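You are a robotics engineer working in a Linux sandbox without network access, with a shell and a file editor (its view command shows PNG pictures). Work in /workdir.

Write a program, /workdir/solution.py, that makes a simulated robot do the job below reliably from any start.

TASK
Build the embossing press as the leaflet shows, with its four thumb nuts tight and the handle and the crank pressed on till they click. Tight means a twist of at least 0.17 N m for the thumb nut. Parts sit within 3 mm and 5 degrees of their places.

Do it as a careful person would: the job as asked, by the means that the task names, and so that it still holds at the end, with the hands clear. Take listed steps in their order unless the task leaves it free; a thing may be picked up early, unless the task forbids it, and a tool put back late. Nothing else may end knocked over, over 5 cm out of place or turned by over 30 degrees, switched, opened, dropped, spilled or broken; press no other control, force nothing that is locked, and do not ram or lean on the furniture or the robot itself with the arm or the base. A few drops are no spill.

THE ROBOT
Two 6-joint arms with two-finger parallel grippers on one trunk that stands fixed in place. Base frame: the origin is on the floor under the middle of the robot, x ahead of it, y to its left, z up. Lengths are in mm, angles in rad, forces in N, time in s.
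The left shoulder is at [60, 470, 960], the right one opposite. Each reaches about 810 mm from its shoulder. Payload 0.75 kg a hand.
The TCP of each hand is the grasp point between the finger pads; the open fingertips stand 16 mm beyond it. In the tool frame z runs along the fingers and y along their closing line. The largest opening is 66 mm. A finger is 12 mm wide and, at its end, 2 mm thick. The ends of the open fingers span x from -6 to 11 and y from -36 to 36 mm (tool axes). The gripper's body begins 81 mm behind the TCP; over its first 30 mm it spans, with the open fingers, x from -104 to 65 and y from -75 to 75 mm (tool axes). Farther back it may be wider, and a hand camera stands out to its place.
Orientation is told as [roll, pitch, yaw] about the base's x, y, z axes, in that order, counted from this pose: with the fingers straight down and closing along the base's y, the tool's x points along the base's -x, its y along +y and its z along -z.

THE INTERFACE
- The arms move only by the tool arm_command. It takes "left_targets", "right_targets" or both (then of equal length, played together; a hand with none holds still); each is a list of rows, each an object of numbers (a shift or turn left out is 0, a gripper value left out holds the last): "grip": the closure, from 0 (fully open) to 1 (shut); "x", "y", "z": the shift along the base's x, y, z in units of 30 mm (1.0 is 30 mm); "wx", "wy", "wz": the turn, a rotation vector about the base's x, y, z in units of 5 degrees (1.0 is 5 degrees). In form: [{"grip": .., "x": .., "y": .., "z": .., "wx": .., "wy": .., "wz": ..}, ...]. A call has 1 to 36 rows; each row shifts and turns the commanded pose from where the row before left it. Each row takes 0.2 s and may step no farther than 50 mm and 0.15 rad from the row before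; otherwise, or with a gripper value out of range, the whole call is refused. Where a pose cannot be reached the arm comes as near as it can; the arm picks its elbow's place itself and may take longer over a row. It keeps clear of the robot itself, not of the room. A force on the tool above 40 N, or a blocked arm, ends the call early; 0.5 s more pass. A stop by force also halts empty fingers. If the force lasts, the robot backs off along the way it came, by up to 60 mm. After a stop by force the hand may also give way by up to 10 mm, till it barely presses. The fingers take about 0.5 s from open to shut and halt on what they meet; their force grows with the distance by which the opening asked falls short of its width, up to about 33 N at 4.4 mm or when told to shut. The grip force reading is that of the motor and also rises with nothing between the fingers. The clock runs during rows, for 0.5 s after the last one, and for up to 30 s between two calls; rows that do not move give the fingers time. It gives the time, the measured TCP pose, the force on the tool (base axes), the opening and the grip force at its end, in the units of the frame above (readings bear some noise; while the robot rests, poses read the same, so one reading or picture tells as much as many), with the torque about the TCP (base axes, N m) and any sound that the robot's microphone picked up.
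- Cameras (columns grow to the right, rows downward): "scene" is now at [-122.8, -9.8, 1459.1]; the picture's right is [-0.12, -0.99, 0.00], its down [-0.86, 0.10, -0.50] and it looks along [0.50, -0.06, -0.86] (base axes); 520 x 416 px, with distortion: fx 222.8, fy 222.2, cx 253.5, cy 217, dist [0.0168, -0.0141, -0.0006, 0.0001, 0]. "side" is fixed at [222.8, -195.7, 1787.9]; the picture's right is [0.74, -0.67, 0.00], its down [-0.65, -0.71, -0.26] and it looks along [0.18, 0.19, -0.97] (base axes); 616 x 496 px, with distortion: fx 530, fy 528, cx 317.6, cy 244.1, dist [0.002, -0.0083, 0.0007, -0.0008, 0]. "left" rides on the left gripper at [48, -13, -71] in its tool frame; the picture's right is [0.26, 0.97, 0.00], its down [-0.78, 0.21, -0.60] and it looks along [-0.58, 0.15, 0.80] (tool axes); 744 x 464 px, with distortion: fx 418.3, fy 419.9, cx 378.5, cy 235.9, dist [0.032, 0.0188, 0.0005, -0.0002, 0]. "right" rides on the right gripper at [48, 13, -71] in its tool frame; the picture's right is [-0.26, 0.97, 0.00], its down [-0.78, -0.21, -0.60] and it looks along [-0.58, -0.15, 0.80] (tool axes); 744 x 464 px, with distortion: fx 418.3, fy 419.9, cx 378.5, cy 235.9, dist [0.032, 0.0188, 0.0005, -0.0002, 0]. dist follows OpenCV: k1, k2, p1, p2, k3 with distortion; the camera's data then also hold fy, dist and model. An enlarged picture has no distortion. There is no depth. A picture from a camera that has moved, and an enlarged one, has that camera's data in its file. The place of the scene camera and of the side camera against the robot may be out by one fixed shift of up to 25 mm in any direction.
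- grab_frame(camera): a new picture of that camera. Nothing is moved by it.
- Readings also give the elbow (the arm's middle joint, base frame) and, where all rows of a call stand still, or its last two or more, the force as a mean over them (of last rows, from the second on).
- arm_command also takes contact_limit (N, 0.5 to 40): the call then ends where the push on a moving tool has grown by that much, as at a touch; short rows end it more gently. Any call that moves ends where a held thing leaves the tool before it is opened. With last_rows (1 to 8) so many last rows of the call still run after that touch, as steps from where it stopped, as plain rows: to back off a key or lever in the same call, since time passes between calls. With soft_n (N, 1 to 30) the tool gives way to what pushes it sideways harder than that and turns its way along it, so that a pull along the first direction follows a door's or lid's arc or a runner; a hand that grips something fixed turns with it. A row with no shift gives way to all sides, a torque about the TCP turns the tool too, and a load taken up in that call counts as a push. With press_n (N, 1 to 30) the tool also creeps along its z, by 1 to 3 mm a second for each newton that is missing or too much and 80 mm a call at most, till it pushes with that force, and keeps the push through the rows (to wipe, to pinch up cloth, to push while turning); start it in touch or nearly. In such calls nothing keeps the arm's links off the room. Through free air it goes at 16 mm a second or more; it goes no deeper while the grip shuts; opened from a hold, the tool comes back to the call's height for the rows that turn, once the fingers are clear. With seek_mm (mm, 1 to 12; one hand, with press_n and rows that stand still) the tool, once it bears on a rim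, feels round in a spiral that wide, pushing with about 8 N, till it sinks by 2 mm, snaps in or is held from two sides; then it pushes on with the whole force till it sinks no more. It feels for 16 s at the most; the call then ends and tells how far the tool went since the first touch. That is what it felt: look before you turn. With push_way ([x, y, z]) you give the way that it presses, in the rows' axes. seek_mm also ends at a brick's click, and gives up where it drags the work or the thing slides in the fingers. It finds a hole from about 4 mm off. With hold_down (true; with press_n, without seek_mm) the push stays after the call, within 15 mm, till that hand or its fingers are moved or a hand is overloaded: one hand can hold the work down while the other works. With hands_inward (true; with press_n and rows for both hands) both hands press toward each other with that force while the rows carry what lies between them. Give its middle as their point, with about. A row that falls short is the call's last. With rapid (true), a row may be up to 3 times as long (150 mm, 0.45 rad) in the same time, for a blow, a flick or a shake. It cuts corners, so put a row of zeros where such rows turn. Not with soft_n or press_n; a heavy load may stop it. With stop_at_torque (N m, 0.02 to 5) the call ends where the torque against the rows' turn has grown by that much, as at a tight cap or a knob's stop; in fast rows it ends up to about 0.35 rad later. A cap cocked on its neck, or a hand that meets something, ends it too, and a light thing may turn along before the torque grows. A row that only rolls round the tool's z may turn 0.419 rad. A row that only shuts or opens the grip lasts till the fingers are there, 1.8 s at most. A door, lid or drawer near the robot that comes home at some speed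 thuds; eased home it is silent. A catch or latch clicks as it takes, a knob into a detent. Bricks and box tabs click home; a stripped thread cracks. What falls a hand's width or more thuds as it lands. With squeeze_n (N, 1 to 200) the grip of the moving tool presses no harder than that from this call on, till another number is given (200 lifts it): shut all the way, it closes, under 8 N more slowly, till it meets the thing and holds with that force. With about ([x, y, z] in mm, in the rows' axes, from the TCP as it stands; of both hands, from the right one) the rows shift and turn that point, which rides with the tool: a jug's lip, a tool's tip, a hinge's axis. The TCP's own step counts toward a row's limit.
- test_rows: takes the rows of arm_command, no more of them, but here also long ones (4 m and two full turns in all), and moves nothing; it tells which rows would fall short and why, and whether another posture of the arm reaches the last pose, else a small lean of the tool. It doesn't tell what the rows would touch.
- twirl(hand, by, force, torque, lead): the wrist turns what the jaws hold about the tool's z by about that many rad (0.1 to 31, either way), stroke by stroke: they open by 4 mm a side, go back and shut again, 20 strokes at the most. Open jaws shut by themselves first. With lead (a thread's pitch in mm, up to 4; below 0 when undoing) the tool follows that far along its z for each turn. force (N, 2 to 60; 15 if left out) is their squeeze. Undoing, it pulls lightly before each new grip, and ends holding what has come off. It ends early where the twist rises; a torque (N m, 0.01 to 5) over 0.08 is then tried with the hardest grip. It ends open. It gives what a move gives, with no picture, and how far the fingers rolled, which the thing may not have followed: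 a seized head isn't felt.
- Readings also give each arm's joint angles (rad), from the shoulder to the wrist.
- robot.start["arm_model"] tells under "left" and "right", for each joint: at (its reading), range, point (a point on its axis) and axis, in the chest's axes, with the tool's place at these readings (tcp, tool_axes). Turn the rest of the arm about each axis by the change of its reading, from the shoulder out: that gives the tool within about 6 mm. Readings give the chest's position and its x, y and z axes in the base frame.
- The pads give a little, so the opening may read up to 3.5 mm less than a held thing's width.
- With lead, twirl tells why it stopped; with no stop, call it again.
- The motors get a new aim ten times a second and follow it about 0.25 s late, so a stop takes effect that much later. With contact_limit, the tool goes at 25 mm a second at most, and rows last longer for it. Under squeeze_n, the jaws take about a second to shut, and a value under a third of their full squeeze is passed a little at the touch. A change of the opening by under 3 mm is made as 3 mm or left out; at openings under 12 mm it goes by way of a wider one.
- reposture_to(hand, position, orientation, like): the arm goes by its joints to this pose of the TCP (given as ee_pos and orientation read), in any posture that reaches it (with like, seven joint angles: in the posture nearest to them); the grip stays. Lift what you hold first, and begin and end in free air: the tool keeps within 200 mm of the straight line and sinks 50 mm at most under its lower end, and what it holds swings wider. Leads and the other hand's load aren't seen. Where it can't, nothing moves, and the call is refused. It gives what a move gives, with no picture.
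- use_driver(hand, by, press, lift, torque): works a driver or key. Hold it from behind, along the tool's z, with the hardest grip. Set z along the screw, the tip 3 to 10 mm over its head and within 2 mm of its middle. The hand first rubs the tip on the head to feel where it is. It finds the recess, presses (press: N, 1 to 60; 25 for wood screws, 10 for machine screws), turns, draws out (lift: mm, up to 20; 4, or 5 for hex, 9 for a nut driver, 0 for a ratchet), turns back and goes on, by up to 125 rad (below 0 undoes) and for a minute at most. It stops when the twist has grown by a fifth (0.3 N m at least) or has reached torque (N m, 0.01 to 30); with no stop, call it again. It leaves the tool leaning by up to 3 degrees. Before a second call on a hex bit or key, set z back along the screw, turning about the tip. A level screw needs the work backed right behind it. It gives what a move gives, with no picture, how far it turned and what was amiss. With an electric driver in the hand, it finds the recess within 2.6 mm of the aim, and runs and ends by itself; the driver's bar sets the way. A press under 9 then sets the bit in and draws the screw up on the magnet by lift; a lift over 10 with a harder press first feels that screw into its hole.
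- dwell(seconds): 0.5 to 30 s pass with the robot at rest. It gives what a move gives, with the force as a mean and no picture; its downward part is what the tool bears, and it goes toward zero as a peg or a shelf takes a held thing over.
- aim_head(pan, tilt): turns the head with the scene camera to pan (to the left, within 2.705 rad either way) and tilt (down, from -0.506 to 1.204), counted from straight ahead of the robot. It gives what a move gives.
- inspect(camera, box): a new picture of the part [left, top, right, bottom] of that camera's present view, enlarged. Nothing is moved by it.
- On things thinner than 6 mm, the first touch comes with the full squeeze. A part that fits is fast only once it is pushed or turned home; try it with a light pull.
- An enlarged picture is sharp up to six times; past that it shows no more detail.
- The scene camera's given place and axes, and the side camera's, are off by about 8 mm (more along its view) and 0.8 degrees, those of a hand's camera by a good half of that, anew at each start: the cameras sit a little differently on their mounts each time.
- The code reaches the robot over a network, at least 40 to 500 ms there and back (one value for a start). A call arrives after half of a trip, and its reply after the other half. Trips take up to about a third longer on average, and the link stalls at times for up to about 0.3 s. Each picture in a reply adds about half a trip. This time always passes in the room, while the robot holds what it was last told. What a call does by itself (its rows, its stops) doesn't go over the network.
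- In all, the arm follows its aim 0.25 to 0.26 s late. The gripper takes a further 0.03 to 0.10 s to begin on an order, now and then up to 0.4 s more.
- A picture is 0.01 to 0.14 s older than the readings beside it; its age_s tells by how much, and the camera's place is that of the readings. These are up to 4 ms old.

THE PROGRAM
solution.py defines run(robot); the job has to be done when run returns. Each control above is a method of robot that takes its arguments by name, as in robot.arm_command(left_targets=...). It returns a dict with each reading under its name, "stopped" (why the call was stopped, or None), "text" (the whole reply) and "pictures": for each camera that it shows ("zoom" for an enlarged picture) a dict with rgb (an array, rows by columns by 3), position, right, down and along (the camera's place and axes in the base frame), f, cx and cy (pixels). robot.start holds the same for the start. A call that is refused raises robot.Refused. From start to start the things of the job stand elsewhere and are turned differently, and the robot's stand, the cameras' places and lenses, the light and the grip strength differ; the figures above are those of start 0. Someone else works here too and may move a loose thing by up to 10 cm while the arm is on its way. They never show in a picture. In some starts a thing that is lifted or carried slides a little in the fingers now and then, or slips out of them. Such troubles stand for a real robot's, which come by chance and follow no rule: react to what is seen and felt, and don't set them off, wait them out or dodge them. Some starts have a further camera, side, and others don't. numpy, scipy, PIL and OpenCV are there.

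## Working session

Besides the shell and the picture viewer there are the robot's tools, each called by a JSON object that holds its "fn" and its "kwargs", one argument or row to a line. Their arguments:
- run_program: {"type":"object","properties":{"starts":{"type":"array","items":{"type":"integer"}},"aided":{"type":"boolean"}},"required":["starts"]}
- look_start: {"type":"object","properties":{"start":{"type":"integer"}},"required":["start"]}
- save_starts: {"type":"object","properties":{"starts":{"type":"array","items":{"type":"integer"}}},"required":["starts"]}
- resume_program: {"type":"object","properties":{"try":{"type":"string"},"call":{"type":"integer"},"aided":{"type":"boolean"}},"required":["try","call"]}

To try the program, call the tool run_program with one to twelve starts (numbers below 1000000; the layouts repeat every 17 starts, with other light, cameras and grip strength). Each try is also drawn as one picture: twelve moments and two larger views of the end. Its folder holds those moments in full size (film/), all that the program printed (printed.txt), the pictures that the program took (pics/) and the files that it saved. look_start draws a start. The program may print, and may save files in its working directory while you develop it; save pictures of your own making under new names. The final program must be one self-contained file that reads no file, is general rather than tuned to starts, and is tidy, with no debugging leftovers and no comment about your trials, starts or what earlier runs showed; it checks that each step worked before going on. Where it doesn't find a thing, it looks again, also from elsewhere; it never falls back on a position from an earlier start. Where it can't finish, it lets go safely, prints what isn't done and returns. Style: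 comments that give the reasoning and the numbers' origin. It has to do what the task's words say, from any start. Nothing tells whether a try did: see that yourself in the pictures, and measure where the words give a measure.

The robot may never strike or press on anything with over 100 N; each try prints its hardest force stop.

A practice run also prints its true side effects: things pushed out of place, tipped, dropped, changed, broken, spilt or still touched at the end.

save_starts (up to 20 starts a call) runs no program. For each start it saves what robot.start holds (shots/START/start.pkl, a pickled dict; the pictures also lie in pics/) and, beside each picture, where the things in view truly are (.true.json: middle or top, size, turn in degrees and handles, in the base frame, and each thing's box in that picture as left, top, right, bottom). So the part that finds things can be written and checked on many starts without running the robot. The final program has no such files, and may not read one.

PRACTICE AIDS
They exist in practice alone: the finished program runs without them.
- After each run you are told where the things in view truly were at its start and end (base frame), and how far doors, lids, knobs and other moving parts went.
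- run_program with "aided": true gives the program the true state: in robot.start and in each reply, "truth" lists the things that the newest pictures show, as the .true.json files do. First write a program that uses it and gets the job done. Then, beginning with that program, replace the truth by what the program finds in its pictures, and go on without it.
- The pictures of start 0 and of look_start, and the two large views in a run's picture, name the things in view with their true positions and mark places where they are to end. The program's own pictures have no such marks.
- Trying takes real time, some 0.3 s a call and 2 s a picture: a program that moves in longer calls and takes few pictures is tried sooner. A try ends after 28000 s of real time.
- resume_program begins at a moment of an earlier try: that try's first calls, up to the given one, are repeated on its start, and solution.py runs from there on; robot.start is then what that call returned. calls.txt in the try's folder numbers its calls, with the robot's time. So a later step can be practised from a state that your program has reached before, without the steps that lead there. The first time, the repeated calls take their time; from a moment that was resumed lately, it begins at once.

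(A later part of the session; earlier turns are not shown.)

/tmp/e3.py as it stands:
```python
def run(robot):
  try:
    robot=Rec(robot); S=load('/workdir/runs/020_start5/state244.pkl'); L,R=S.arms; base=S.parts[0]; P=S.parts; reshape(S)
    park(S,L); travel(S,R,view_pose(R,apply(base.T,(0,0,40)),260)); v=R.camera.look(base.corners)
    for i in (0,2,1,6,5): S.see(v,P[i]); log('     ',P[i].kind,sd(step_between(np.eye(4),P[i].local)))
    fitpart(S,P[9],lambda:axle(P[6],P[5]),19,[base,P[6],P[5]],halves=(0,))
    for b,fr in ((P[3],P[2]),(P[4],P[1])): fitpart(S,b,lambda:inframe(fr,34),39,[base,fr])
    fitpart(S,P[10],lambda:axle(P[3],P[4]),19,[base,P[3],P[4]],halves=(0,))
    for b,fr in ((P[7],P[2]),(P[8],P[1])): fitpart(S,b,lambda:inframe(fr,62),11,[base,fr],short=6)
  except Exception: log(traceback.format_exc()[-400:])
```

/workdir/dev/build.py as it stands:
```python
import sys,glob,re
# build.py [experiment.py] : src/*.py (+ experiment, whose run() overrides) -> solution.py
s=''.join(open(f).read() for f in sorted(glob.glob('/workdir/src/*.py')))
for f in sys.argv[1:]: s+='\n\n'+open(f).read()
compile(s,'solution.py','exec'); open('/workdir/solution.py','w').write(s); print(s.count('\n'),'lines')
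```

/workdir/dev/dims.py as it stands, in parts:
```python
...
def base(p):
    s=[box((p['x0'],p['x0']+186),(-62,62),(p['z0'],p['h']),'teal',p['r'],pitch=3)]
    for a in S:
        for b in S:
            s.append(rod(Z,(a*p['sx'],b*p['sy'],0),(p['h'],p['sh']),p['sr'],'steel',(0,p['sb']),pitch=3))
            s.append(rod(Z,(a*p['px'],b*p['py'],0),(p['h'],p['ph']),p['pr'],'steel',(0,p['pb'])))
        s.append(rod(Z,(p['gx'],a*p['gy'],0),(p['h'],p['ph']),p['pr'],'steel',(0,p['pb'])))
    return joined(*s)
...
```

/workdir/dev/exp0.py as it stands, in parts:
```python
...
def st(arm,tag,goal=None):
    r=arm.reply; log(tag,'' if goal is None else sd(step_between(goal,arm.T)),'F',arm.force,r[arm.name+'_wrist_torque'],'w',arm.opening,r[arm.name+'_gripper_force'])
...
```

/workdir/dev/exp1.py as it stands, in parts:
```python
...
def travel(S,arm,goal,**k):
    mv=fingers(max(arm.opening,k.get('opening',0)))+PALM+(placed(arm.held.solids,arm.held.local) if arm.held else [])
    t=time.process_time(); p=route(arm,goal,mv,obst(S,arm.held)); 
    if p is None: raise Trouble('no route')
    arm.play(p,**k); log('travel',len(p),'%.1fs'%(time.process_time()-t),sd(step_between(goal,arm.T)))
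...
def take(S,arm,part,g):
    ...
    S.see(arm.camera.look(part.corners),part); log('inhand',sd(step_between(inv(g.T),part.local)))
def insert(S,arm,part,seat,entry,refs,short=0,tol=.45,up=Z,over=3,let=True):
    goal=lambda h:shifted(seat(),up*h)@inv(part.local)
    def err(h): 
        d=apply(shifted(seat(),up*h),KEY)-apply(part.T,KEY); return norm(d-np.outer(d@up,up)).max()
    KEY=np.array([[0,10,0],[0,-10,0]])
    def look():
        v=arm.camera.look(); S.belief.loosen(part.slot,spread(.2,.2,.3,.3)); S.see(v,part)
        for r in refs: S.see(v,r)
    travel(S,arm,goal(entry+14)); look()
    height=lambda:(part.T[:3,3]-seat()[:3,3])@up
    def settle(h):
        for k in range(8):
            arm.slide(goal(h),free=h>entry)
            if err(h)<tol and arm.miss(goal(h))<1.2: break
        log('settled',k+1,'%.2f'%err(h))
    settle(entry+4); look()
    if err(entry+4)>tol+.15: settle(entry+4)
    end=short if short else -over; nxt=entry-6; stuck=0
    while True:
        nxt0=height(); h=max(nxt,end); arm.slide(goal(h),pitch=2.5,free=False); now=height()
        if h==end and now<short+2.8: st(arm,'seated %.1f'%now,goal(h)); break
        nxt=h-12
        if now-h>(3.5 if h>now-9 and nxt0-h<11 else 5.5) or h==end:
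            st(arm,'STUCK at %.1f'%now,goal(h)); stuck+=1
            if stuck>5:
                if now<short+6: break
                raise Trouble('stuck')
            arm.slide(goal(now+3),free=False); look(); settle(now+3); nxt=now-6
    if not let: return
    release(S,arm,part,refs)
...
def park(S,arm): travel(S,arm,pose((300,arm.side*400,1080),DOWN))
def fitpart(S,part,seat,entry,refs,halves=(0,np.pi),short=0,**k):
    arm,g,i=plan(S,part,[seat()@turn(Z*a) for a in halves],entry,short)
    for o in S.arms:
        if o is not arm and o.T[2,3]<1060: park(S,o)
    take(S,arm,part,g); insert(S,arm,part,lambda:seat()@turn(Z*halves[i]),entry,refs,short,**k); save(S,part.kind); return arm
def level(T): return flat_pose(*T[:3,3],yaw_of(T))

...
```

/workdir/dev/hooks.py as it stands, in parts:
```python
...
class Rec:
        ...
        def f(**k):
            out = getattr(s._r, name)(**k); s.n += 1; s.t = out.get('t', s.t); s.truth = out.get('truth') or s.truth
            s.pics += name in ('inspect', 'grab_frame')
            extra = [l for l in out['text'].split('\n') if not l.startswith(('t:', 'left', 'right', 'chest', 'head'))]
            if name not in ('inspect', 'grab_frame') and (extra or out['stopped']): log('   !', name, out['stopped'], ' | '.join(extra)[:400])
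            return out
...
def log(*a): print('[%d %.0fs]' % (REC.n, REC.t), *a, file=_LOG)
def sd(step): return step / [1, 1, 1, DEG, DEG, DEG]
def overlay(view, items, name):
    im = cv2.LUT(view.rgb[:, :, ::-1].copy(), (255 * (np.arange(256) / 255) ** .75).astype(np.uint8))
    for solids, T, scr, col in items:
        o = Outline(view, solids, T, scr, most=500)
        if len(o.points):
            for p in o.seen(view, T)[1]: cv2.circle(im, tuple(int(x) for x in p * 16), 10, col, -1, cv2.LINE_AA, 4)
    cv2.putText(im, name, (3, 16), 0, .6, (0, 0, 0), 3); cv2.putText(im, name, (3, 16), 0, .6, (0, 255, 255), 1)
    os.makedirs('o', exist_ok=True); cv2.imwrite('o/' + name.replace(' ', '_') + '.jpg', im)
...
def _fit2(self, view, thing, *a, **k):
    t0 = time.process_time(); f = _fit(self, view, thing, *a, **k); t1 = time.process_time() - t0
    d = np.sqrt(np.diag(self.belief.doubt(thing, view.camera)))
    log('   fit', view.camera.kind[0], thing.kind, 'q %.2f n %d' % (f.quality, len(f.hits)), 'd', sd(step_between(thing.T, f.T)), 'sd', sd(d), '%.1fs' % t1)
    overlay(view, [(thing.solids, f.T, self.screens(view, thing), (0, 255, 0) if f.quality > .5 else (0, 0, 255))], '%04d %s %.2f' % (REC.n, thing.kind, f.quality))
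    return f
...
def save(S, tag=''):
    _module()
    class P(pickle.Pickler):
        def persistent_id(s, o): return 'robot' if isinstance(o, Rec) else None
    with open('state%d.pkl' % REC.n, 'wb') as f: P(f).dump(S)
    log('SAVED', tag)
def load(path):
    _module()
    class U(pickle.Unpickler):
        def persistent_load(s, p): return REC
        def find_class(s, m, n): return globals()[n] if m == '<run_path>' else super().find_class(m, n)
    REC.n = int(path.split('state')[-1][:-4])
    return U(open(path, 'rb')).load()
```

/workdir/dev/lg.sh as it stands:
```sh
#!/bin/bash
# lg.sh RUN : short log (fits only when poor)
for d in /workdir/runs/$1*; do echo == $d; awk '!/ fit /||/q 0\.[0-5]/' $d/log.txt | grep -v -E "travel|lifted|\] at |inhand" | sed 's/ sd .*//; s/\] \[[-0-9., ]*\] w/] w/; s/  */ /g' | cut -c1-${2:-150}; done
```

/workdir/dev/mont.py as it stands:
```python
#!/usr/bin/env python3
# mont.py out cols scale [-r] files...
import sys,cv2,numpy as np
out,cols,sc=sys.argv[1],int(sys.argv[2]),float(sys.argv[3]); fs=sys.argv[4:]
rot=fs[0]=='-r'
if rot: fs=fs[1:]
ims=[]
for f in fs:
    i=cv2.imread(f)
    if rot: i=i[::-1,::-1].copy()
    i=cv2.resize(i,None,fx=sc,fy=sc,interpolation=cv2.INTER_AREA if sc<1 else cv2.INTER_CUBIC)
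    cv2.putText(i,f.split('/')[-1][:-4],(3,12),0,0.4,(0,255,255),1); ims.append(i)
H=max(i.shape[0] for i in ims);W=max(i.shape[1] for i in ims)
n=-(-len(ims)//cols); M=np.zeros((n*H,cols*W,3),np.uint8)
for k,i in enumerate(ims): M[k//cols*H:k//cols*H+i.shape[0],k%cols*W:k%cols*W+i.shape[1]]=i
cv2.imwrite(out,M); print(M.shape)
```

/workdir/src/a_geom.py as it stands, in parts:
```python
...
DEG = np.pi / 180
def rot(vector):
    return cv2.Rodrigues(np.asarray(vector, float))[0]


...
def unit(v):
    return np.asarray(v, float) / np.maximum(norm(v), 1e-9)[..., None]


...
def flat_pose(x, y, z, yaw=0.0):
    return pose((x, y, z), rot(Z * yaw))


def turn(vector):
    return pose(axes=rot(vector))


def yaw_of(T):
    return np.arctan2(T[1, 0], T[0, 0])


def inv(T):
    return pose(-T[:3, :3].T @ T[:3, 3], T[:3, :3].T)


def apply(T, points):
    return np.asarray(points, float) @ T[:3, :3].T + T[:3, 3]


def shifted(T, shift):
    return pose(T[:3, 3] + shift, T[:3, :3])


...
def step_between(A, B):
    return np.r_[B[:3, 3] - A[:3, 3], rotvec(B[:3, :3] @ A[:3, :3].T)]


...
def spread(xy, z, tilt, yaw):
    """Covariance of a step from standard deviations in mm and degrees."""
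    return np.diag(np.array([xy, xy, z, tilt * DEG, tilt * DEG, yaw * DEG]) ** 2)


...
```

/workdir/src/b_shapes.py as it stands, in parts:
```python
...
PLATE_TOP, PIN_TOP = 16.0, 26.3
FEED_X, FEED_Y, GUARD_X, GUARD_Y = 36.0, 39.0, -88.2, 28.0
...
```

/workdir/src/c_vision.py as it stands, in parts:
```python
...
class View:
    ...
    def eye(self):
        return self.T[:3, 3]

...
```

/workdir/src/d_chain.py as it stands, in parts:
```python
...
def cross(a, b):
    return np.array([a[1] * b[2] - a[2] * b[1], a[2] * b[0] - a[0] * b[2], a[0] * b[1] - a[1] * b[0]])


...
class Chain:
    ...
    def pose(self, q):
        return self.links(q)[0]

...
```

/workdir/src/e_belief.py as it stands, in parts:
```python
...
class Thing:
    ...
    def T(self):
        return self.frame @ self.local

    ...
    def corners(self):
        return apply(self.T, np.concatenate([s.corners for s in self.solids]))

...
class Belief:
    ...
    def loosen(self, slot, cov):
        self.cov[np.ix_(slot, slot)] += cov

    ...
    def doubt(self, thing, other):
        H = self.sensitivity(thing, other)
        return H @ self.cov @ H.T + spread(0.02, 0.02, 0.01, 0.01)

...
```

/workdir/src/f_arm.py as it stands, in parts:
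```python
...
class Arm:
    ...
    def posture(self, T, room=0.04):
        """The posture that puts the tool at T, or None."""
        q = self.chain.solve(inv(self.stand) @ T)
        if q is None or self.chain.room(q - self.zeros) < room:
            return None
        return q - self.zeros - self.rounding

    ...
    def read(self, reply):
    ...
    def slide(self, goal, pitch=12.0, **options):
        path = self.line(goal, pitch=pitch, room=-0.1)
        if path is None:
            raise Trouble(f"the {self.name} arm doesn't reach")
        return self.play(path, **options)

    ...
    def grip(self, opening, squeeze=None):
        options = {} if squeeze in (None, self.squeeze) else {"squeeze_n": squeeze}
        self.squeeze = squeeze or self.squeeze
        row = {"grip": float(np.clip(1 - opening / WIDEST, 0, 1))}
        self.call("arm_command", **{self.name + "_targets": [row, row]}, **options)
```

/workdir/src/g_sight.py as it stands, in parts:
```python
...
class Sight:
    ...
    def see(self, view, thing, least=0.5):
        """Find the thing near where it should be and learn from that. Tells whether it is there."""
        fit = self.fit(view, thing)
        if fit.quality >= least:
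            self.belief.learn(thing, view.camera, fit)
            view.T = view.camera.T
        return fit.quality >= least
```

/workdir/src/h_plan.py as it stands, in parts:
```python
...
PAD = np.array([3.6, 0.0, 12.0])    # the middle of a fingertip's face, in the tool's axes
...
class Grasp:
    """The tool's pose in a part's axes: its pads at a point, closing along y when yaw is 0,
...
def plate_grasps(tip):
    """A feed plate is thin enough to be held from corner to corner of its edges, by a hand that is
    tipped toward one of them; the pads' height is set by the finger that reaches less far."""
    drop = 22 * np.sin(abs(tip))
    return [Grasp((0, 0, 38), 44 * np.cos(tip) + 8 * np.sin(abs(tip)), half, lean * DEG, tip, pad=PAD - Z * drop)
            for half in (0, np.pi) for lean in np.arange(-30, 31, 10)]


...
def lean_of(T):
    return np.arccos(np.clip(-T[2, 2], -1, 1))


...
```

```bash
cd /workdir && python - <<'E'
s=open('dev/exp1.py').read()
s=s.replace("over=3,let=True):","over=3,let=True,clear=0):")
s=s.replace("    travel(S,arm,goal(entry+14)); look()\n","    travel(S,arm,goal(max(entry,clear)+14)); look()\n    if clear: arm.settle(goal(clear+8),1.2); arm.slide(goal(entry+8),pitch=5); look()\n")
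s=s.replace("[seat()@turn(Z*a) for a in halves],entry,short)","[seat()@turn(Z*a) for a in halves],max(entry,k.get('clear',0)),short)")
open('dev/exp1.py','w').write(s)
s=open('/tmp/e3.py').read()
s=s.replace("P[5]],halves=(0,))","P[5]],halves=(0,),clear=66)").replace("P[4]],halves=(0,))","P[4]],halves=(0,),clear=40)").replace("short=6)","short=6,clear=25)")
open('/tmp/e3.py','w').write(s)
E
python dev/build.py dev/hooks.py dev/exp0.py dev/exp1.py /tmp/e3.py
```

```text
1286 lines
```

{"fn": "resume_program", "kwargs": {
  "try": "020_start5",
  "call": 244,
  "aided": true
}}

```text
start 5: the program ran to its end; ended at 395 s after 60 calls; force stops 0; side effects: press roller0 is still touched; picture: runs/022_start5/film.png
truly, at the start (base frame, mm): press base middle [394.0, -17.0, 795.0], turned -8.0 degrees; side frame middle [550.0, 349.0, 782.0], turned -91.0 degrees; side frame middle [549.0, 291.0, 782.0], turned -91.0 degrees; bronze bearing block middle [464.0, 352.0, 760.0], turned -91.0 degrees; bronze bearing block middle [462.0, 290.0, 760.0], turned -91.0 degrees; bronze bearing block middle [451.0, 225.0, 760.0], turned -146.0 degrees; bronze bearing block middle [465.0, 93.0, 754.0], turned -102.0 degrees; pressure pad middle [394.0, 343.0, 751.0], turned -162.0 degrees; pressure pad middle [397.0, 292.0, 751.0], turned -91.0 degrees; plain steel roller middle [579.0, -353.0, 762.0], turned -1.0 degrees; ribbed brass roller middle [523.0, -343.0, 762.0], turned -1.0 degrees; feed plate middle [350.0, -284.0, 766.0], turned -91.0 degrees; feed plate middle [308.0, -407.0, 764.0], turned 57.0 degrees; gear guard middle [547.0, 227.0, 784.0], turned -91.0 degrees; top bridge middle [443.0, -346.0, 759.0], turned -91.0 degrees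; thumb nut middle [336.0, 355.0, 753.0], turned -91.0 degrees
truly, at the end (base frame, mm): press base middle [353.0, -21.0, 795.0], turned 4.0 degrees; side frame middle [429.0, -16.0, 792.0], turned -176.0 degrees; side frame middle [297.0, -26.0, 792.0], turned 4.0 degrees; bronze bearing block middle [464.0, 352.0, 760.0], turned -91.0 degrees; bronze bearing block middle [462.0, 290.0, 760.0], turned -91.0 degrees; bronze bearing block middle [428.0, -17.0, 776.0], turned -176.0 degrees; bronze bearing block middle [297.0, -26.0, 776.0], turned -177.0 degrees; pressure pad middle [393.0, 343.0, 751.0], turned -162.0 degrees; pressure pad middle [396.0, 292.0, 751.0], turned -91.0 degrees; plain steel roller middle [372.0, -21.0, 802.0], turned 95.0 degrees; ribbed brass roller middle [522.0, -343.0, 762.0], turned -1.0 degrees; feed plate middle [349.0, -283.0, 766.0], turned -91.0 degrees; feed plate middle [308.0, -407.0, 764.0], turned 57.0 degrees; gear guard middle [547.0, 227.0, 784.0], turned -91.0 degrees; top bridge middle [442.0, -346.0, 759.0], turned -91.0 degrees; thumb nut middle [336.0, 355.0, 753.0], turned -91.0 degrees
```

```bash
cd /workdir && tail -n +19 runs/022_start5/log.txt | sed 's/  */ /g' | cut -c1-130 | head -48; ls runs/022_start5/o | tr '\n' ' '
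```

```text
[259 351s] fit r steel roller q 0.87 n 150 d [ 0.2 1.4 1.4 -0.1 -0.7 0. ] sd [1.2 1.2 1. 2. 2. 2. ] 0.2s
[259 351s] inhand [ 1.5 0.1 -2. -0.7 -0.1 -0. ]
[260 356s] travel 19 0.1s [-0.7 0.3 2.3 0.1 -0.4 0.2]
[261 356s] fit r steel roller q 0.89 n 151 d [-0.6 -0. 0.1 0.2 -0.3 0. ] sd [0.6 0.2 0.3 1.8 0.5 0.3] 0.1s
[261 356s] fit r base q 0.87 n 93 d [-0.4 -0.1 0.1 -0. -0. 0. ] sd [1.3 1.3 1.3 0.2 0.2 0.2] 0.1s
[261 356s] fit r block q 0.00 n 0 d [0. 0. 0. 0. 0. 0.] sd [0.3 0.5 1. 0.7 0.3 0.2] 0.0s
[261 356s] fit r block q 0.00 n 0 d [0. 0. 0. 0. 0. 0.] sd [0.5 0.4 0.8 0.5 0.5 0.5] 0.0s
[266 362s] fit r steel roller q 0.90 n 152 d [-0.3 -0.1 -0.1 0.4 -0.3 0.1] sd [0.5 0.2 0.3 1.7 0.4 0.3] 0.1s
[266 362s] fit r base q 0.83 n 71 d [ 0.4 -0.1 0.1 -0. -0. 0. ] sd [0.7 0.7 0.7 0.1 0.1 0.1] 0.1s
[266 362s] fit r block q 0.00 n 0 d [0. 0. 0. 0. 0. 0.] sd [0.2 0.5 1. 0.7 0.3 0.2] 0.0s
[266 362s] fit r block q 0.00 n 0 d [0. 0. 0. 0. 0. 0.] sd [0.5 0.4 0.8 0.5 0.5 0.5] 0.0s
[267 363s] settled 1 0.28
[268 363s] fit r steel roller q 0.90 n 152 d [-0.2 -0. -0.1 0.5 -0.2 0.1] sd [0.4 0.2 0.3 1.6 0.4 0.3] 0.2s
[268 363s] fit r base q 0.83 n 67 d [-0.3 -0.1 -0.1 -0.1 0. 0. ] sd [0.5 0.5 0.6 0.1 0.1 0.1] 0.1s
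[268 363s] fit r block q 0.00 n 0 d [0. 0. 0. 0. 0. 0.] sd [0.2 0.5 1. 0.7 0.3 0.2] 0.0s
[268 363s] fit r block q 0.00 n 0 d [0. 0. 0. 0. 0. 0.] sd [0.5 0.4 0.8 0.5 0.5 0.5] 0.0s
[269 365s] STUCK at 19.2 [ 0.8 1.6 6.2 0.2 -0.3 -0.1] F [-5.9 -9.5 4.6] [0.06, -0.13, -0.02] w 26.2 30.8
[271 366s] fit r steel roller q 0.88 n 152 d [-0. -0. -0. 0.4 -0.4 0.1] sd [0.4 0.2 0.3 1.5 0.4 0.3] 0.2s
[271 366s] fit r base q 0.82 n 66 d [ 0.1 0.1 0. 0. -0. -0. ] sd [0.5 0.5 0.5 0.1 0.1 0.1] 0.1s
[271 366s] fit r block q 0.00 n 0 d [0. 0. 0. 0. 0. 0.] sd [0.2 0.4 1. 0.7 0.3 0.2] 0.0s
[271 366s] fit r block q 0.00 n 0 d [0. 0. 0. 0. 0. 0.] sd [0.5 0.4 0.8 0.5 0.5 0.5] 0.0s
[274 369s] settled 3 0.35
[275 371s] STUCK at 18.7 [ 0.5 0.8 5.6 0.3 -0.3 -0.3] F [-3.8 -7.2 8.3] [0.06, -0.16, 0.04] w 26.2 31.1
[277 371s] fit r steel roller q 0.89 n 152 d [ 0. -0. -0.1 0.3 -0.3 0. ] sd [0.4 0.2 0.3 1.4 0.4 0.3] 0.1s
[277 371s] fit r base q 0.82 n 67 d [-0.2 0. 0.1 -0. 0. -0. ] sd [0.5 0.5 0.5 0.1 0.1 0.1] 0.1s
[277 371s] fit r block q 0.00 n 0 d [0. 0. 0. 0. 0. 0.] sd [0.2 0.4 1. 0.7 0.3 0.2] 0.0s
[277 371s] fit r block q 0.00 n 0 d [ 0.1 0.1 -0.6 -0.1 0. 0.3] sd [0.5 0.4 0.8 0.5 0.5 0.5] 0.0s
[284 378s] settled 7 0.24
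[285 379s] STUCK at 18.8 [ 0.1 0.7 6.1 0.4 -0.2 -0.1] F [-2.8 -4.2 6.7] [-0.18, 0.26, 0.01] w 26.2 31.3
[287 380s] fit r steel roller q 0.89 n 152 d [ 0. -0. -0. 0.3 -0.3 0. ] sd [0.4 0.2 0.3 1.4 0.4 0.3] 0.2s
[287 380s] fit r base q 0.81 n 66 d [ 0.1 -0. -0. 0. -0. -0. ] sd [0.5 0.5 0.5 0.1 0.1 0.1] 0.1s
[287 380s] fit r block q 0.00 n 0 d [0. 0. 0. 0. 0. 0.] sd [0.2 0.4 1. 0.7 0.3 0.2] 0.0s
[287 380s] fit r block q 0.00 n 0 d [0. 0. 0. 0. 0. 0.] sd [0.5 0.4 0.8 0.5 0.5 0.5] 0.0s
[288 381s] settled 1 0.26
[289 383s] STUCK at 18.8 [ 0.4 1.2 6. 0.2 -0.3 -0.2] F [-3.4 -3.3 8. ] [-0.09, -0.02, -0.07] w 26.2 30.7
[291 384s] fit r steel roller q 0.88 n 152 d [-0. 0. -0. 0.4 -0.3 0. ] sd [0.3 0.2 0.3 1.4 0.4 0.3] 0.2s
[291 384s] fit r base q 0.80 n 68 d [-0. -0.1 0.2 -0. 0. 0. ] sd [0.5 0.5 0.5 0.1 0.1 0.1] 0.1s
[291 384s] fit r block q 0.00 n 0 d [0. 0. 0. 0. 0. 0.] sd [0.2 0.4 1. 0.7 0.3 0.2] 0.0s
[291 384s] fit r block q 0.00 n 0 d [0. 0. 0. 0. 0. 0.] sd [0.5 0.4 0.8 0.5 0.5 0.5] 0.0s
[292 385s] settled 1 0.19
[293 386s] STUCK at 18.9 [ 0.5 1. 6.2 0.2 -0.2 -0. ] F [ 0.5 -1.3 5.7] [-0.14, 0.12, 0.03] w 26.2 30.5
[295 387s] fit r steel roller q 0.87 n 152 d [ 0.1 -0. -0. 0.3 -0.4 0. ] sd [0.3 0.2 0.3 1.3 0.4 0.3] 0.2s
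[295 387s] fit r base q 0.76 n 65 d [-0.3 0. -0.2 -0. 0. 0. ] sd [0.5 0.5 0.5 0.1 0.1 0.1] 0.1s
[295 387s] fit r block q 0.00 n 0 d [0. 0. 0. 0. 0. 0.] sd [0.2 0.4 1. 0.7 0.3 0.2] 0.0s
[295 387s] fit r block q 0.00 n 0 d [-0. 0.1 -0.2 -0. -0.1 0.2] sd [0.5 0.4 0.8 0.5 0.5 0.5] 0.0s
[303 394s] settled 8 0.91
[304 395s] STUCK at 19.1 [ 0.4 0.6 6.2 0.1 -0.2 -0.1] F [-4.8 -6.1 5.9] [-0.07, -0.07, -0.06] w 26.2 30.7
[304 395s] ^^^^^^^^^^^^^^^^^^^^^^^^^^^^^^^^^^^^
0247_base_0.83.jpg 0247_block_0.91.jpg 0247_block_0.92.jpg 0247_frame_0.88.jpg 0247_frame_0.92.jpg 0249_steel_roller_0.84.jpg 0259_steel_roller_0.87.jpg 0261_base_0.87.jpg 0261_block_0.00.jpg 0261_steel_roller_0.89.jpg 0266_base_0.83.jpg 0266_block_0.00.jpg 0266_steel_roller_0.90.jpg 0268_base_0.83.jpg 0268_block_0.00.jpg 0268_steel_roller_0.90.jpg 0271_base_0.82.jpg 0271_block_0.00.jpg 0271_steel_roller_0.88.jpg 0277_base_0.82.jpg 0277_block_0.00.jpg 0277_steel_roller_0.89.jpg 0287_base_0.81.jpg 0287_block_0.00.jpg 0287_steel_roller_0.89.jpg 0291_base_0.80.jpg 0291_block_0.00.jpg 0291_steel_roller_0.88.jpg 0295_base_0.76.jpg 0295_block_0.00.jpg 0295_steel_roller_0.87.jpg 
```

```bash
cd /workdir && python dev/mont.py v/m.jpg 2 0.9 runs/022_start5/o/{0249_steel_roller_0.84,0268_steel_roller_0.90,0268_base_0.83}.jpg $(ls runs/022_start5/film/* | tail -1); python -c "
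import json
for t in json.load(open('shots/5/pics/000_scene.true.json'))[8:12]: print(t)" | cut -c1-250; ls runs/022_start5/film
```

```text
(832, 1340, 3)
00_324s.png
01_324s.png
02_342s.png
03_342s.png
04_342s.png
05_362s.png
06_362s.png
07_383s.png
08_383s.png
09_383s.png
10_395s.png
11_395s.pngTraceback (most recent call last):
  File "<string>", line 3, in <module>
    for t in json.load(open('shots/5/pics/000_scene.true.json'))[8:12]: print(t)
             ~~~~~~~~~~~~~~~~~~~~~~~~~~~~~~~~~~~~~~~~~~~~~~~~~~~^^^^^^
KeyError: slice(8, 12, None)
```

View /workdir/v/m.jpg

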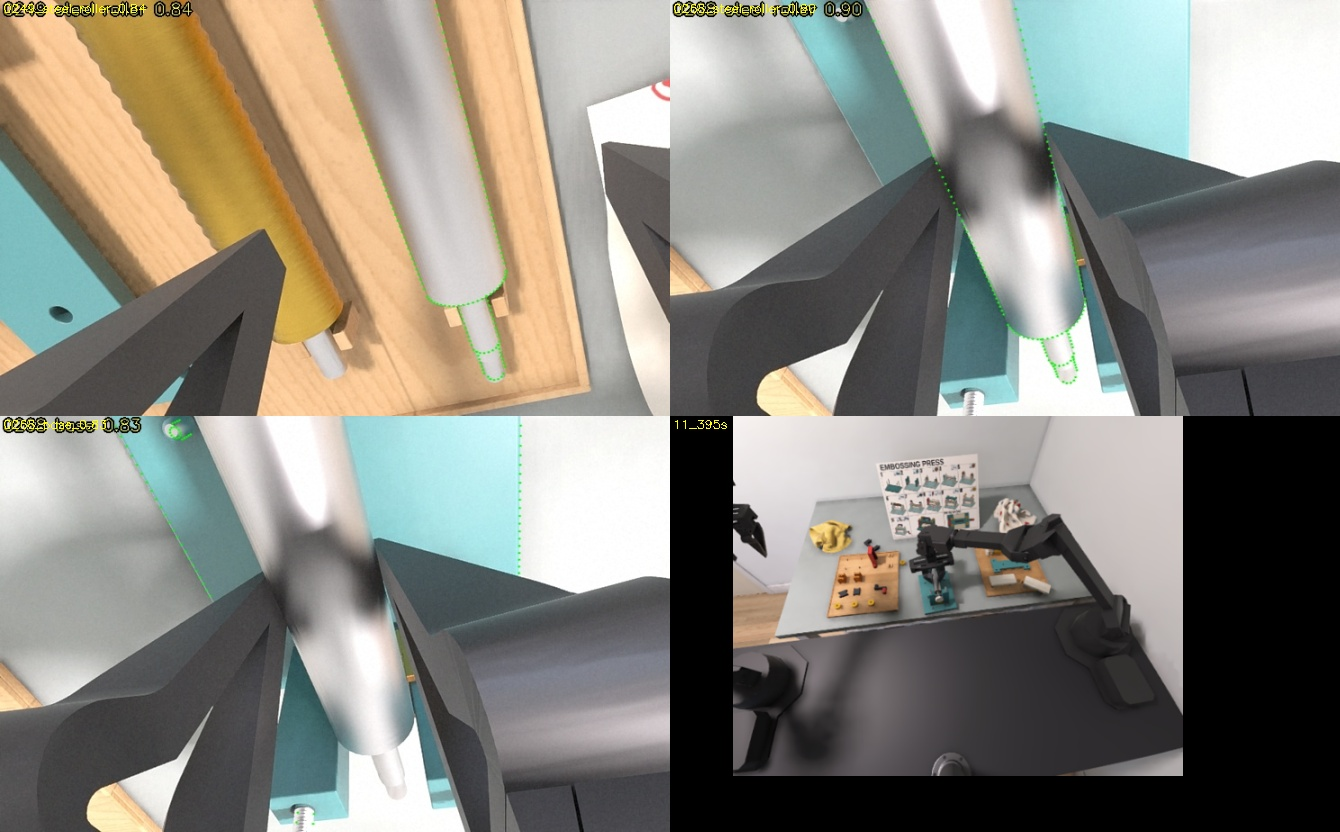

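```bash
cd /workdir
python - <<'E'
s=open('dev/exp1.py').read()
s+='''
def eye_pose(arm,P,az,el,dist):
    """tool pose with the camera looking at P from azimuth/elevation"""
    d=-np.array([np.cos(az)*np.cos(el),np.sin(az)*np.cos(el),np.sin(el)]); best=None
    for roll in np.arange(-180,180,15)*DEG:
        r=unit(np.cross(d,Z)); C=pose(P-dist*d,np.c_[r,np.cross(d,r),d]@rot(Z*roll)@rot(-X*.15)); T=C@inv(arm.camera.local)
        q=arm.posture(T,.15)
        if q is not None and (best is None or abs(roll)<best[0]): best=(abs(roll),T)
    return best and best[1]
def other(S,arm): return S.arms[arm is S.arms[0]]
def watch(S,arm,P,az=None,el=.45,dist=290):
    o=other(S,arm); T=eye_pose(o,P,o.side*np.pi/2 if az is None else az,el,dist); travel(S,o,T,opening=66); return o
'''
s=s.replace("""        v=arm.camera.look(); S.belief.loosen(part.slot,spread(.2,.2,.3,.3)); S.see(v,part)
        for r in refs: S.see(v,r)
    travel(S,arm,goal(max(entry,clear)+14)); look()""","""        S.belief.loosen(part.slot,spread(.2,.2,.3,.3))
        for v in (o.camera.look(np.r_[part.corners,apply(seat(),apply(inv(part.T),part.corners))],20),arm.camera.look()):
            for r in refs: S.see(v,r)
            S.see(v,part)
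    travel(S,arm,goal(max(entry,clear)+14)); o=watch(S,arm,seat()[:3,3]+up*entry,az); look()""").replace("clear=0):","clear=0,az=None):")
s=s.replace("if o is not arm and o.T[2,3]<1060: park(S,o)","if o is not arm and o.T[1,3]*o.side<200: park(S,o)")
open('dev/exp1.py','w').write(s)
s=open('/tmp/e3.py').read()
s=s.replace("[base,P[6],P[5]]","[base,P[1],P[2],P[6],P[5]]").replace("[base,P[3],P[4]]","[base,P[1],P[2],P[3],P[4]]")
open('/tmp/e3.py','w').write(s)
s=open('dev/hooks.py').read()
s=s.replace("    d = np.sqrt(np.diag(self.belief.doubt(thing, view.camera)))\n","    d = np.sqrt(np.diag(self.belief.doubt(thing, view.camera)))\n    if not len(f.hits): return f\n")
s=s.replace("'%04d %s %.2f' % (REC.n, thing.kind, f.quality))","'%04d %s%s' % (REC.n, thing.kind, self.parts.index(thing) if thing in self.parts else ''))")
open('dev/hooks.py','w').write(s)
E
python dev/build.py dev/hooks.py dev/exp0.py dev/exp1.py /tmp/e3.py
```

```text
1301 lines
```

{"fn": "resume_program", "kwargs": {
  "try": "020_start5",
  "call": 244,
  "aided": true
}}

```text
start 5: the program ran to its end; ended at 645 s after 218 calls; force stops 0; side effects: none; picture: runs/023_start5/film.png
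truly, at the start (base frame, mm): press base middle [394.0, -17.0, 795.0], turned -8.0 degrees; side frame middle [550.0, 349.0, 782.0], turned -91.0 degrees; side frame middle [549.0, 291.0, 782.0], turned -91.0 degrees; bronze bearing block middle [464.0, 352.0, 760.0], turned -91.0 degrees; bronze bearing block middle [462.0, 290.0, 760.0], turned -91.0 degrees; bronze bearing block middle [451.0, 225.0, 760.0], turned -146.0 degrees; bronze bearing block middle [465.0, 93.0, 754.0], turned -102.0 degrees; pressure pad middle [394.0, 343.0, 751.0], turned -162.0 degrees; pressure pad middle [397.0, 292.0, 751.0], turned -91.0 degrees; plain steel roller middle [579.0, -353.0, 762.0], turned -1.0 degrees; ribbed brass roller middle [523.0, -343.0, 762.0], turned -1.0 degrees; feed plate middle [350.0, -284.0, 766.0], turned -91.0 degrees; feed plate middle [308.0, -407.0, 764.0], turned 57.0 degrees; gear guard middle [547.0, 227.0, 784.0], turned -91.0 degrees; top bridge middle [443.0, -346.0, 759.0], turned -91.0 degrees; thumb nut middle [336.0, 355.0, 753.0], turned -91.0 degrees
truly, at the end (base frame, mm): press base middle [353.0, -21.0, 795.0], turned 4.0 degrees; side frame middle [428.0, -16.0, 792.0], turned -176.0 degrees; side frame middle [297.0, -26.0, 792.0], turned 4.0 degrees; bronze bearing block middle [298.0, -25.0, 804.0], turned 4.0 degrees; bronze bearing block middle [429.0, -16.0, 804.0], turned -176.0 degrees; bronze bearing block middle [429.0, -16.0, 776.0], turned -176.0 degrees; bronze bearing block middle [298.0, -26.0, 776.0], turned -176.0 degrees; pressure pad middle [296.0, -25.0, 823.0], turned 4.0 degrees; pressure pad middle [429.0, -16.0, 827.0], turned -176.0 degrees; plain steel roller middle [369.0, -21.0, 784.0],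 turned 94.0 degrees; ribbed brass roller middle [360.0, -20.0, 812.0], turned 94.0 degrees; feed plate middle [349.0, -284.0, 766.0], turned -91.0 degrees; feed plate middle [306.0, -407.0, 764.0], turned 58.0 degrees; gear guard middle [547.0, 227.0, 784.0], turned -91.0 degrees; top bridge middle [442.0, -347.0, 759.0], turned -91.0 degrees; thumb nut middle [336.0, 355.0, 753.0], turned -91.0 degrees
```

```bash
cd /workdir && grep -E "fit l steel" runs/023_start5/log.txt | head -3 | sed 's/  */ /g'; dev/lg.sh 023 120 | grep -v -E "open|shut| base \[|frame \[" | tail -n +4
```

```text
[260 359s] fit l steel roller q 0.78 n 314 d [ 2.3 -2.4 -1.7 0. 0. -0.1] sd [1.2 1.1 1.3 1.8 0.5 0.4] 0.1s
[265 364s] fit l steel roller q 0.79 n 193 d [ 0.4 -0.4 -0.3 -0. -0.2 -0. ] sd [0.7 0.7 0.7 1.7 0.3 0.3] 0.1s
[272 369s] fit l steel roller q 0.80 n 187 d [-0. -0.5 -0.1 0. -0. 0.1] sd [0.5 0.5 0.6 1.6 0.3 0.3] 0.1s
[247 333s] plan steel roller 84 right cost 0.0 clear 7.0 6.1 lean 0 [3.6 0. 8. ] 0.1s
[270 369s] settled 5 0.07
[274 374s] STUCK at 14.5 [ 1.8 2.5 13.5 0.8 -0.6 -0.5] F [-5.1 -8.7 16.7] w 26.2 31.0
[277 375s] fit l block q 0.48 n 110 d [ 0. 0. -0. 0.1 -0. -0. ]
[279 378s] settled 2 0.22
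[281 381s] seated -0.6 [ 0.2 0.4 2.4 -0. -0.1 0.1] F [-1.5 -1.9 5.3] w 26.2 31.2
[288 391s] block [-65.1 -1.3 21.9 0.2 0.2 180. ]
[288 391s] block [ 66.8 -0.5 22. -0.3 0.1 179.5]
[288 391s] steel roller [ 1. -0. 41.6 0.2 -1.5 -0.1]
[288 391s] SAVED steel roller
[288 391s] plan block 140 left cost 0.0 clear 7.0 2.0 lean 0 [ 0. 3.6 23. ] 0.2s
[304 423s] settled 3 0.30
[310 431s] seated 1.5 [ 0.5 -0.4 4.5 -0.5 -0.2 -0.1] F [-0.6 0.4 11.7] w 22.4 31.0
[317 443s] block [-65.4 -1.3 49.8 -0.1 -0.1 0. ]
[317 443s] SAVED block
[317 443s] plan block 101 left cost 1.1 clear 9.4 2.5 lean 8 [ 0. 2. 26.4] 0.1s
[337 472s] settled 8 0.61
[342 475s] settled 3 0.41
[346 482s] STUCK at 7.8 [ 0.3 -1.1 10.8 -0.5 -0.2 0. ] F [ 0.6 1. 13.8] w 23.0 30.5
[357 490s] settled 8 1.14
[359 493s] seated 0.6 [ 0.8 -1.3 3.7 -0.1 -0.2 0.1] F [ 4.9 -7. 2.5] w 23.0 31.1
[366 502s] block [ 66.8 -1.3 49.7 -0.4 -0.3 179.3]
[366 502s] SAVED block
[366 502s] plan brass roller 109 right cost 0.0 clear 7.0 8.5 lean 0 [3.6 0. 8. ] 0.1s
[390 541s] settled 4 0.36
[395 546s] seated -0.3 [ 0.7 0.7 2.7 0.4 -0.3 -0.1] F [ 0. -0.2 0.9] w 26.2 31.3
[402 555s] block [-65.2 -0.7 49.8 -0.2 0. 0.1]
[402 555s] block [ 67.1 -0.9 50.1 -0.5 -0. 179.5]
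[402 555s] brass roller [ 1.6 0. 71.1 0.6 -0.6 -0.4]
[402 555s] SAVED brass roller
[402 555s] plan pad 72 left cost 0.3 clear 3.5 1.7 lean 0 [ 0. 3.6 19.5] 0.1s
[423 595s] settled 1 0.19
[426 597s] seated 6.8 [-0.6 0.3 0.8 -0.1 0.1 0. ] F [ 1.6 -1.3 1.1] w 22.1 30.9
[433 608s] pad [-66.8 0.1 78.6 -0.6 0.2 -0.2]
[433 608s] SAVED pad
[433 608s] plan pad 56 left cost 1.1 clear 2.9 1.6 lean 8 [ 0. 2. 19.9] 0.1s
[452 634s] settled 1 0.19
[455 636s] seated 7.9 [-0.2 0.7 1.9 -0.1 -0.2 -0.1] F [0. 0.1 2.4] w 22.1 31.1
[462 645s] pad [ 66. -0.1 82.3 2.5 -1.9 178.4]
[462 645s] SAVED pad
```

```bash
cd /workdir
cat >> dev/exp1.py <<'E'
def keep(S,v,part,name):
    os.makedirs('k',exist_ok=True); pickle.dump((dict(rgb=v.rgb,f=v.f,cx=v.centre[0],cy=v.centre[1]),v.camera.T,part.T if part else None,[(a.opening,a.T) for a in S.arms]),open('k/%s_%04d.pkl'%(name,REC.n),'wb')); overlay(v,[],'%04d k%s'%(REC.n,name))
def push(S,arm,top,depth=8,lean=0):
    c=[top@Grasp((0,0,0),0,a,lean,pad=PAD+Z*4).T for a in (np.pi/2,-np.pi/2)]; T=min((T for T in c if arm.posture(T) is not None),key=lambda T:abs(arm.posture(T)[5]))
    travel(S,arm,shifted(T,Z*35),opening=0); arm.settle(shifted(T,Z*15),1.5); arm.slide(shifted(T,-Z*depth),pitch=3,free=False); st(arm,'pushed',T); arm.slide(shifted(T,Z*45),free=False); arm.grip(66)
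E
cat > /tmp/e4.py <<'E'
def run(robot):
  try:
    robot=Rec(robot); S=load('/workdir/runs/023_start5/state462.pkl'); L,R=S.arms; base=S.parts[0]; P=S.parts
    push(S,L,level(P[1].T)@pose((0,0,72))); v=R.camera.look(P[8].corners,15); S.belief.loosen(P[8].slot,spread(.5,3,2,2)); S.see(v,P[8]); log(sd(step_between(np.eye(4),P[8].local)))
    fitpart(S,P[13],lambda:base.T@pose((GUARD_X+.5,0,PLATE_TOP)),10.3,[base,P[2]],halves=(0,),clear=76)
    park(S,L); part=P[11]
    g=min((g for g in plate_grasps(0) if R.posture(part.T@g.T) is not None),key=lambda g:lean_of(part.T@g.T)); take(S,R,part,g); save(S,'plate held')
    for k,(yaw,az,el) in enumerate(((0,1.57,.1),(0,.9,.15),(1.57,1.57,.1),(1.57,1.2,.4))):
        T=flat_pose(400,-60,940,yaw_of(part.T)*0+yaw); c=[T@turn(Z*a)@inv(part.local) for a in (0,np.pi)]; T=min(c,key=lambda T:abs(R.posture(T)[5]-R.q[5]))
        travel(S,R,T); watch(S,R,part.corners.mean(0),az,el,260); v=L.camera.look(part.corners,15); S.see(v,part,.9); keep(S,v,part,'plate')
  except Exception: log(traceback.format_exc()[-400:])
E
python dev/build.py dev/hooks.py dev/exp0.py dev/exp1.py /tmp/e4.py
```

```text
1307 lines
```

{"fn": "resume_program", "kwargs": {
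  "try": "023_start5",
  "call": 462,
  "aided": true
}}

```text
start 5: the program ran to its end; ended at 645 s after 0 calls; force stops 0; side effects: none; picture: runs/024_start5/film.png
truly, at the start (base frame, mm): press base middle [394.0, -17.0, 795.0], turned -8.0 degrees; side frame middle [550.0, 349.0, 782.0], turned -91.0 degrees; side frame middle [549.0, 291.0, 782.0], turned -91.0 degrees; bronze bearing block middle [464.0, 352.0, 760.0], turned -91.0 degrees; bronze bearing block middle [462.0, 290.0, 760.0], turned -91.0 degrees; bronze bearing block middle [451.0, 225.0, 760.0], turned -146.0 degrees; bronze bearing block middle [465.0, 93.0, 754.0], turned -102.0 degrees; pressure pad middle [394.0, 343.0, 751.0], turned -162.0 degrees; pressure pad middle [397.0, 292.0, 751.0], turned -91.0 degrees; plain steel roller middle [579.0, -353.0, 762.0], turned -1.0 degrees; ribbed brass roller middle [523.0, -343.0, 762.0], turned -1.0 degrees; feed plate middle [350.0, -284.0, 766.0], turned -91.0 degrees; feed plate middle [308.0, -407.0, 764.0], turned 57.0 degrees; gear guard middle [547.0, 227.0, 784.0], turned -91.0 degrees; top bridge middle [443.0, -346.0, 759.0], turned -91.0 degrees; thumb nut middle [336.0, 355.0, 753.0], turned -91.0 degrees
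truly, at the end (base frame, mm): press base middle [353.0, -21.0, 795.0], turned 4.0 degrees; side frame middle [428.0, -16.0, 792.0], turned -176.0 degrees; side frame middle [297.0, -26.0, 792.0], turned 4.0 degrees; bronze bearing block middle [298.0, -25.0, 804.0], turned 4.0 degrees; bronze bearing block middle [429.0, -16.0, 804.0], turned -176.0 degrees; bronze bearing block middle [429.0, -16.0, 776.0], turned -176.0 degrees; bronze bearing block middle [298.0, -26.0, 776.0], turned -176.0 degrees; pressure pad middle [296.0, -25.0, 823.0], turned 4.0 degrees; pressure pad middle [429.0, -16.0, 827.0], turned -176.0 degrees; plain steel roller middle [369.0, -21.0, 784.0], turned 94.0 degrees; ribbed brass roller middle [360.0, -20.0, 812.0], turned 94.0 degrees; feed plate middle [349.0, -284.0, 766.0], turned -91.0 degrees; feed plate middle [306.0, -407.0, 764.0], turned 58.0 degrees; gear guard middle [547.0, 227.0, 784.0], turned -91.0 degrees; top bridge middle [442.0, -347.0, 759.0], turned -91.0 degrees; thumb nut middle [336.0, 355.0, 753.0], turned -91.0 degrees
```

```bash
cd /workdir && dev/lg.sh 024 140; tail -3 runs/023_start5/calls.txt | cut -c1-100
```

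```text
== /workdir/runs/024_start5
[462 0s] , line 1293, in push
 c=[top@Grasp((0,0,0),0,a,lean,pad=PAD+Z*4).T for a in (np.pi/2,-np.pi/2)]; T=min((T for T in c if arm.posture(T) is not None),key=lambda T:
 ~~~^^^^^^^^^^^^^^^^^^^^^^^^^^^^^^^^^^^^^^^^^^^^^^^^^^^^^^^^^^^^^^^^^^^^^^^^^^^^^^^^^^
ValueError: min() iterable argument is empty

460 642.8 s arm_command
461 645.0 s arm_command
462 645.1 s inspect
```

```bash
cd /workdir && sed -i 's/push(S,L,level(P\[1\].T)@pose((0,0,72))); v=R.camera/watch(S,R,P[8].T[:3,3],1.2,.7); push(S,R,level(P[1].T)@pose((0,0,72))); v=L.camera/' /tmp/e4.py && sed -i 's/arm.slide(shifted(T,Z\*45),free=False)/arm.slide(within_reach(arm,shifted(T,Z*45)),free=False)/' dev/exp1.py && python dev/build.py dev/hooks.py dev/exp0.py dev/exp1.py /tmp/e4.py
```

```text
1307 lines
```

{"fn": "resume_program", "kwargs": {
  "try": "023_start5",
  "call": 462,
  "aided": true
}}

```text
start 5: the program ran to its end; ended at 783 s after 82 calls; force stops 1, the hardest at 48 N; side effects: press table0 is still touched; picture: runs/025_start5/film.png
truly, at the start (base frame, mm): press base middle [394.0, -17.0, 795.0], turned -8.0 degrees; side frame middle [550.0, 349.0, 782.0], turned -91.0 degrees; side frame middle [549.0, 291.0, 782.0], turned -91.0 degrees; bronze bearing block middle [464.0, 352.0, 760.0], turned -91.0 degrees; bronze bearing block middle [462.0, 290.0, 760.0], turned -91.0 degrees; bronze bearing block middle [451.0, 225.0, 760.0], turned -146.0 degrees; bronze bearing block middle [465.0, 93.0, 754.0], turned -102.0 degrees; pressure pad middle [394.0, 343.0, 751.0], turned -162.0 degrees; pressure pad middle [397.0, 292.0, 751.0], turned -91.0 degrees; plain steel roller middle [579.0, -353.0, 762.0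], turned -1.0 degrees; ribbed brass roller middle [523.0, -343.0, 762.0], turned -1.0 degrees; feed plate middle [350.0, -284.0, 766.0], turned -91.0 degrees; feed plate middle [308.0, -407.0, 764.0], turned 57.0 degrees; gear guard middle [547.0, 227.0, 784.0], turned -91.0 degrees; top bridge middle [443.0, -346.0, 759.0], turned -91.0 degrees; thumb nut middle [336.0, 355.0, 753.0], turned -91.0 degrees
truly, at the end (base frame, mm): press base middle [353.0, -21.0, 795.0], turned 4.0 degrees; side frame middle [428.0, -16.0, 792.0], turned -176.0 degrees; side frame middle [297.0, -26.0, 792.0], turned 4.0 degrees; bronze bearing block middle [298.0, -25.0, 804.0], turned 4.0 degrees; bronze bearing block middle [429.0, -16.0, 804.0], turned -176.0 degrees; bronze bearing block middle [429.0, -16.0, 776.0], turned -176.0 degrees; pressure pad middle [296.0, -25.0, 823.0], turned 4.0 degrees; pressure pad middle [429.0, -15.0, 827.0], turned -176.0 degrees; plain steel roller middle [369.0, -21.0, 784.0], turned 94.0 degrees; ribbed brass roller middle [360.0, -20.0, 812.0], turned 94.0 degrees; feed plate middle [403.0, -55.0, 968.0], turned 90.0 degrees; feed plate middle [307.0, -407.0, 764.0], turned 57.0 degrees; gear guard middle [275.0, -27.0, 794.0], turned 4.0 degrees; top bridge middle [443.0, -346.0, 759.0], turned -91.0 degrees; thumb nut middle [334.0, 356.0, 753.0], turned -91.0 degrees; thumb nut middle [333.0, 294.0, 753.0], turned -91.0 degrees
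```

```bash
cd /workdir && dev/lg.sh 025 140
```

```text
== /workdir/runs/025_start5
[467 663s] pushed [ 2.8 2.3 4.5 1. -0.9 -0.1] F [-1.1 -1.8 14.1] w 0.0 24.5
[470 666s] [ 66. -0.6 80.3 10.8 -3.2 178.7]
[470 666s] plan guard 61 left cost 0.0 clear 30.0 4.7 lean 0 [-3.6 0. 74. ] 0.1s
[478 680s] shut [-0.8 0.1 -1. 0.1 0.1 -0.4] F [ 3.7 -1.9 5.4] w 41.0 30.7
[483 701s] ! arm_command stopped in row 34 (right hand): the force on the tool passed its limit at 48 N (the readings are from after the sto
[486 702s] ! arm_command None stops so far: 1, the hardest at 48 N
[487 703s] ! arm_command None stops so far: 1, the hardest at 48 N
[488 704s] ! arm_command None stops so far: 1, the hardest at 48 N
[489 705s] ! arm_command None stops so far: 1, the hardest at 48 N
[490 708s] ! arm_command None stops so far: 1, the hardest at 48 N
[493 710s] ! arm_command None stops so far: 1, the hardest at 48 N
[494 711s] ! arm_command None stops so far: 1, the hardest at 48 N
[495 712s] ! arm_command None stops so far: 1, the hardest at 48 N
[496 712s] ! arm_command None stops so far: 1, the hardest at 48 N
[497 713s] ! arm_command None stops so far: 1, the hardest at 48 N
[498 714s] ! arm_command None stops so far: 1, the hardest at 48 N
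[499 715s] ! arm_command None stops so far: 1, the hardest at 48 N
[500 716s] ! arm_command None stops so far: 1, the hardest at 48 N
[500 716s] settled 8 0.91
[503 717s] ! arm_command None stops so far: 1, the hardest at 48 N
[504 718s] ! arm_command None stops so far: 1, the hardest at 48 N
[505 719s] ! arm_command None stops so far: 1, the hardest at 48 N
[505 719s] settled 3 0.33
[506 720s] ! arm_command None stops so far: 1, the hardest at 48 N
[506 720s] STUCK at 12.2 [ 0.6 -1. 7.9 -0.4 -0.2 -0.1] F [ 0.4 -0.3 12.4] w 41.0 31.2
[507 721s] ! arm_command None stops so far: 1, the hardest at 48 N
[510 723s] ! arm_command None stops so far: 1, the hardest at 48 N
[511 724s] ! arm_command None stops so far: 1, the hardest at 48 N
[512 725s] ! arm_command None stops so far: 1, the hardest at 48 N
[512 725s] settled 3 0.39
[513 726s] ! arm_command None stops so far: 1, the hardest at 48 N
[514 728s] ! arm_command None stops so far: 1, the hardest at 48 N
[514 728s] seated 0.1 [ 0. -0.5 3.1 -0.1 0. 0.1] F [-1.2 3. 3.2] w 41.0 31.2
[515 729s] ! arm_command None stops so far: 1, the hardest at 48 N
[516 730s] ! arm_command None stops so far: 1, the hardest at 48 N
[516 730s] open F [-1.1 1.2 0.1] w 48.0 0.0
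[517 732s] ! arm_command None stops so far: 1, the hardest at 48 N
[518 733s] ! arm_command None stops so far: 1, the hardest at 48 N
[519 734s] ! arm_command None stops so far: 1, the hardest at 48 N
[520 738s] ! arm_command None stops so far: 1, the hardest at 48 N
[521 738s] base [361.6 -20.6 740. -0.1 0.1 4.4]
[521 738s] frame [-65.7 -0.3 15.6 0. -0.1 0.1]
[521 738s] guard [-88.9 0.6 17.9 -0.3 -0.3 -0.1]
[521 738s] SAVED guard
[522 742s] ! arm_command None stops so far: 1, the hardest at 48 N
[523 748s] ! arm_command None stops so far: 1, the hardest at 48 N
[525 750s] ! arm_command None stops so far: 1, the hardest at 48 N
[526 752s] ! arm_command None stops so far: 1, the hardest at 48 N
[527 752s] ! arm_command None stops so far: 1, the hardest at 48 N
[528 753s] ! arm_command None stops so far: 1, the hardest at 48 N
[529 754s] ! arm_command None stops so far: 1, the hardest at 48 N
[530 756s] ! arm_command None stops so far: 1, the hardest at 48 N
[530 756s] shut [-0.1 0.3 -1. -0.1 0. 0. ] F [-0.1 0.2 2.8] w 42.9 31.1
[531 758s] ! arm_command None stops so far: 1, the hardest at 48 N
[532 758s] SAVED plate held
[533 762s] ! arm_command None stops so far: 1, the hardest at 48 N
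[534 767s] ! arm_command None stops so far: 1, the hardest at 48 N
[536 768s] ! arm_command None stops so far: 1, the hardest at 48 N
[537 772s] ! arm_command None stops so far: 1, the hardest at 48 N
[539 776s] ! arm_command None stops so far: 1, the hardest at 48 N
[540 779s] ! arm_command None stops so far: 1, the hardest at 48 N
[542 781s] ! arm_command None stops so far: 1, the hardest at 48 N
[543 783s] ! arm_command None stops so far: 1, the hardest at 48 N
[544 783s] fit l feed plate q 0.57 n 172 d [ 0.1 2. 1.5 -0.3 -0.1 0.3]
```

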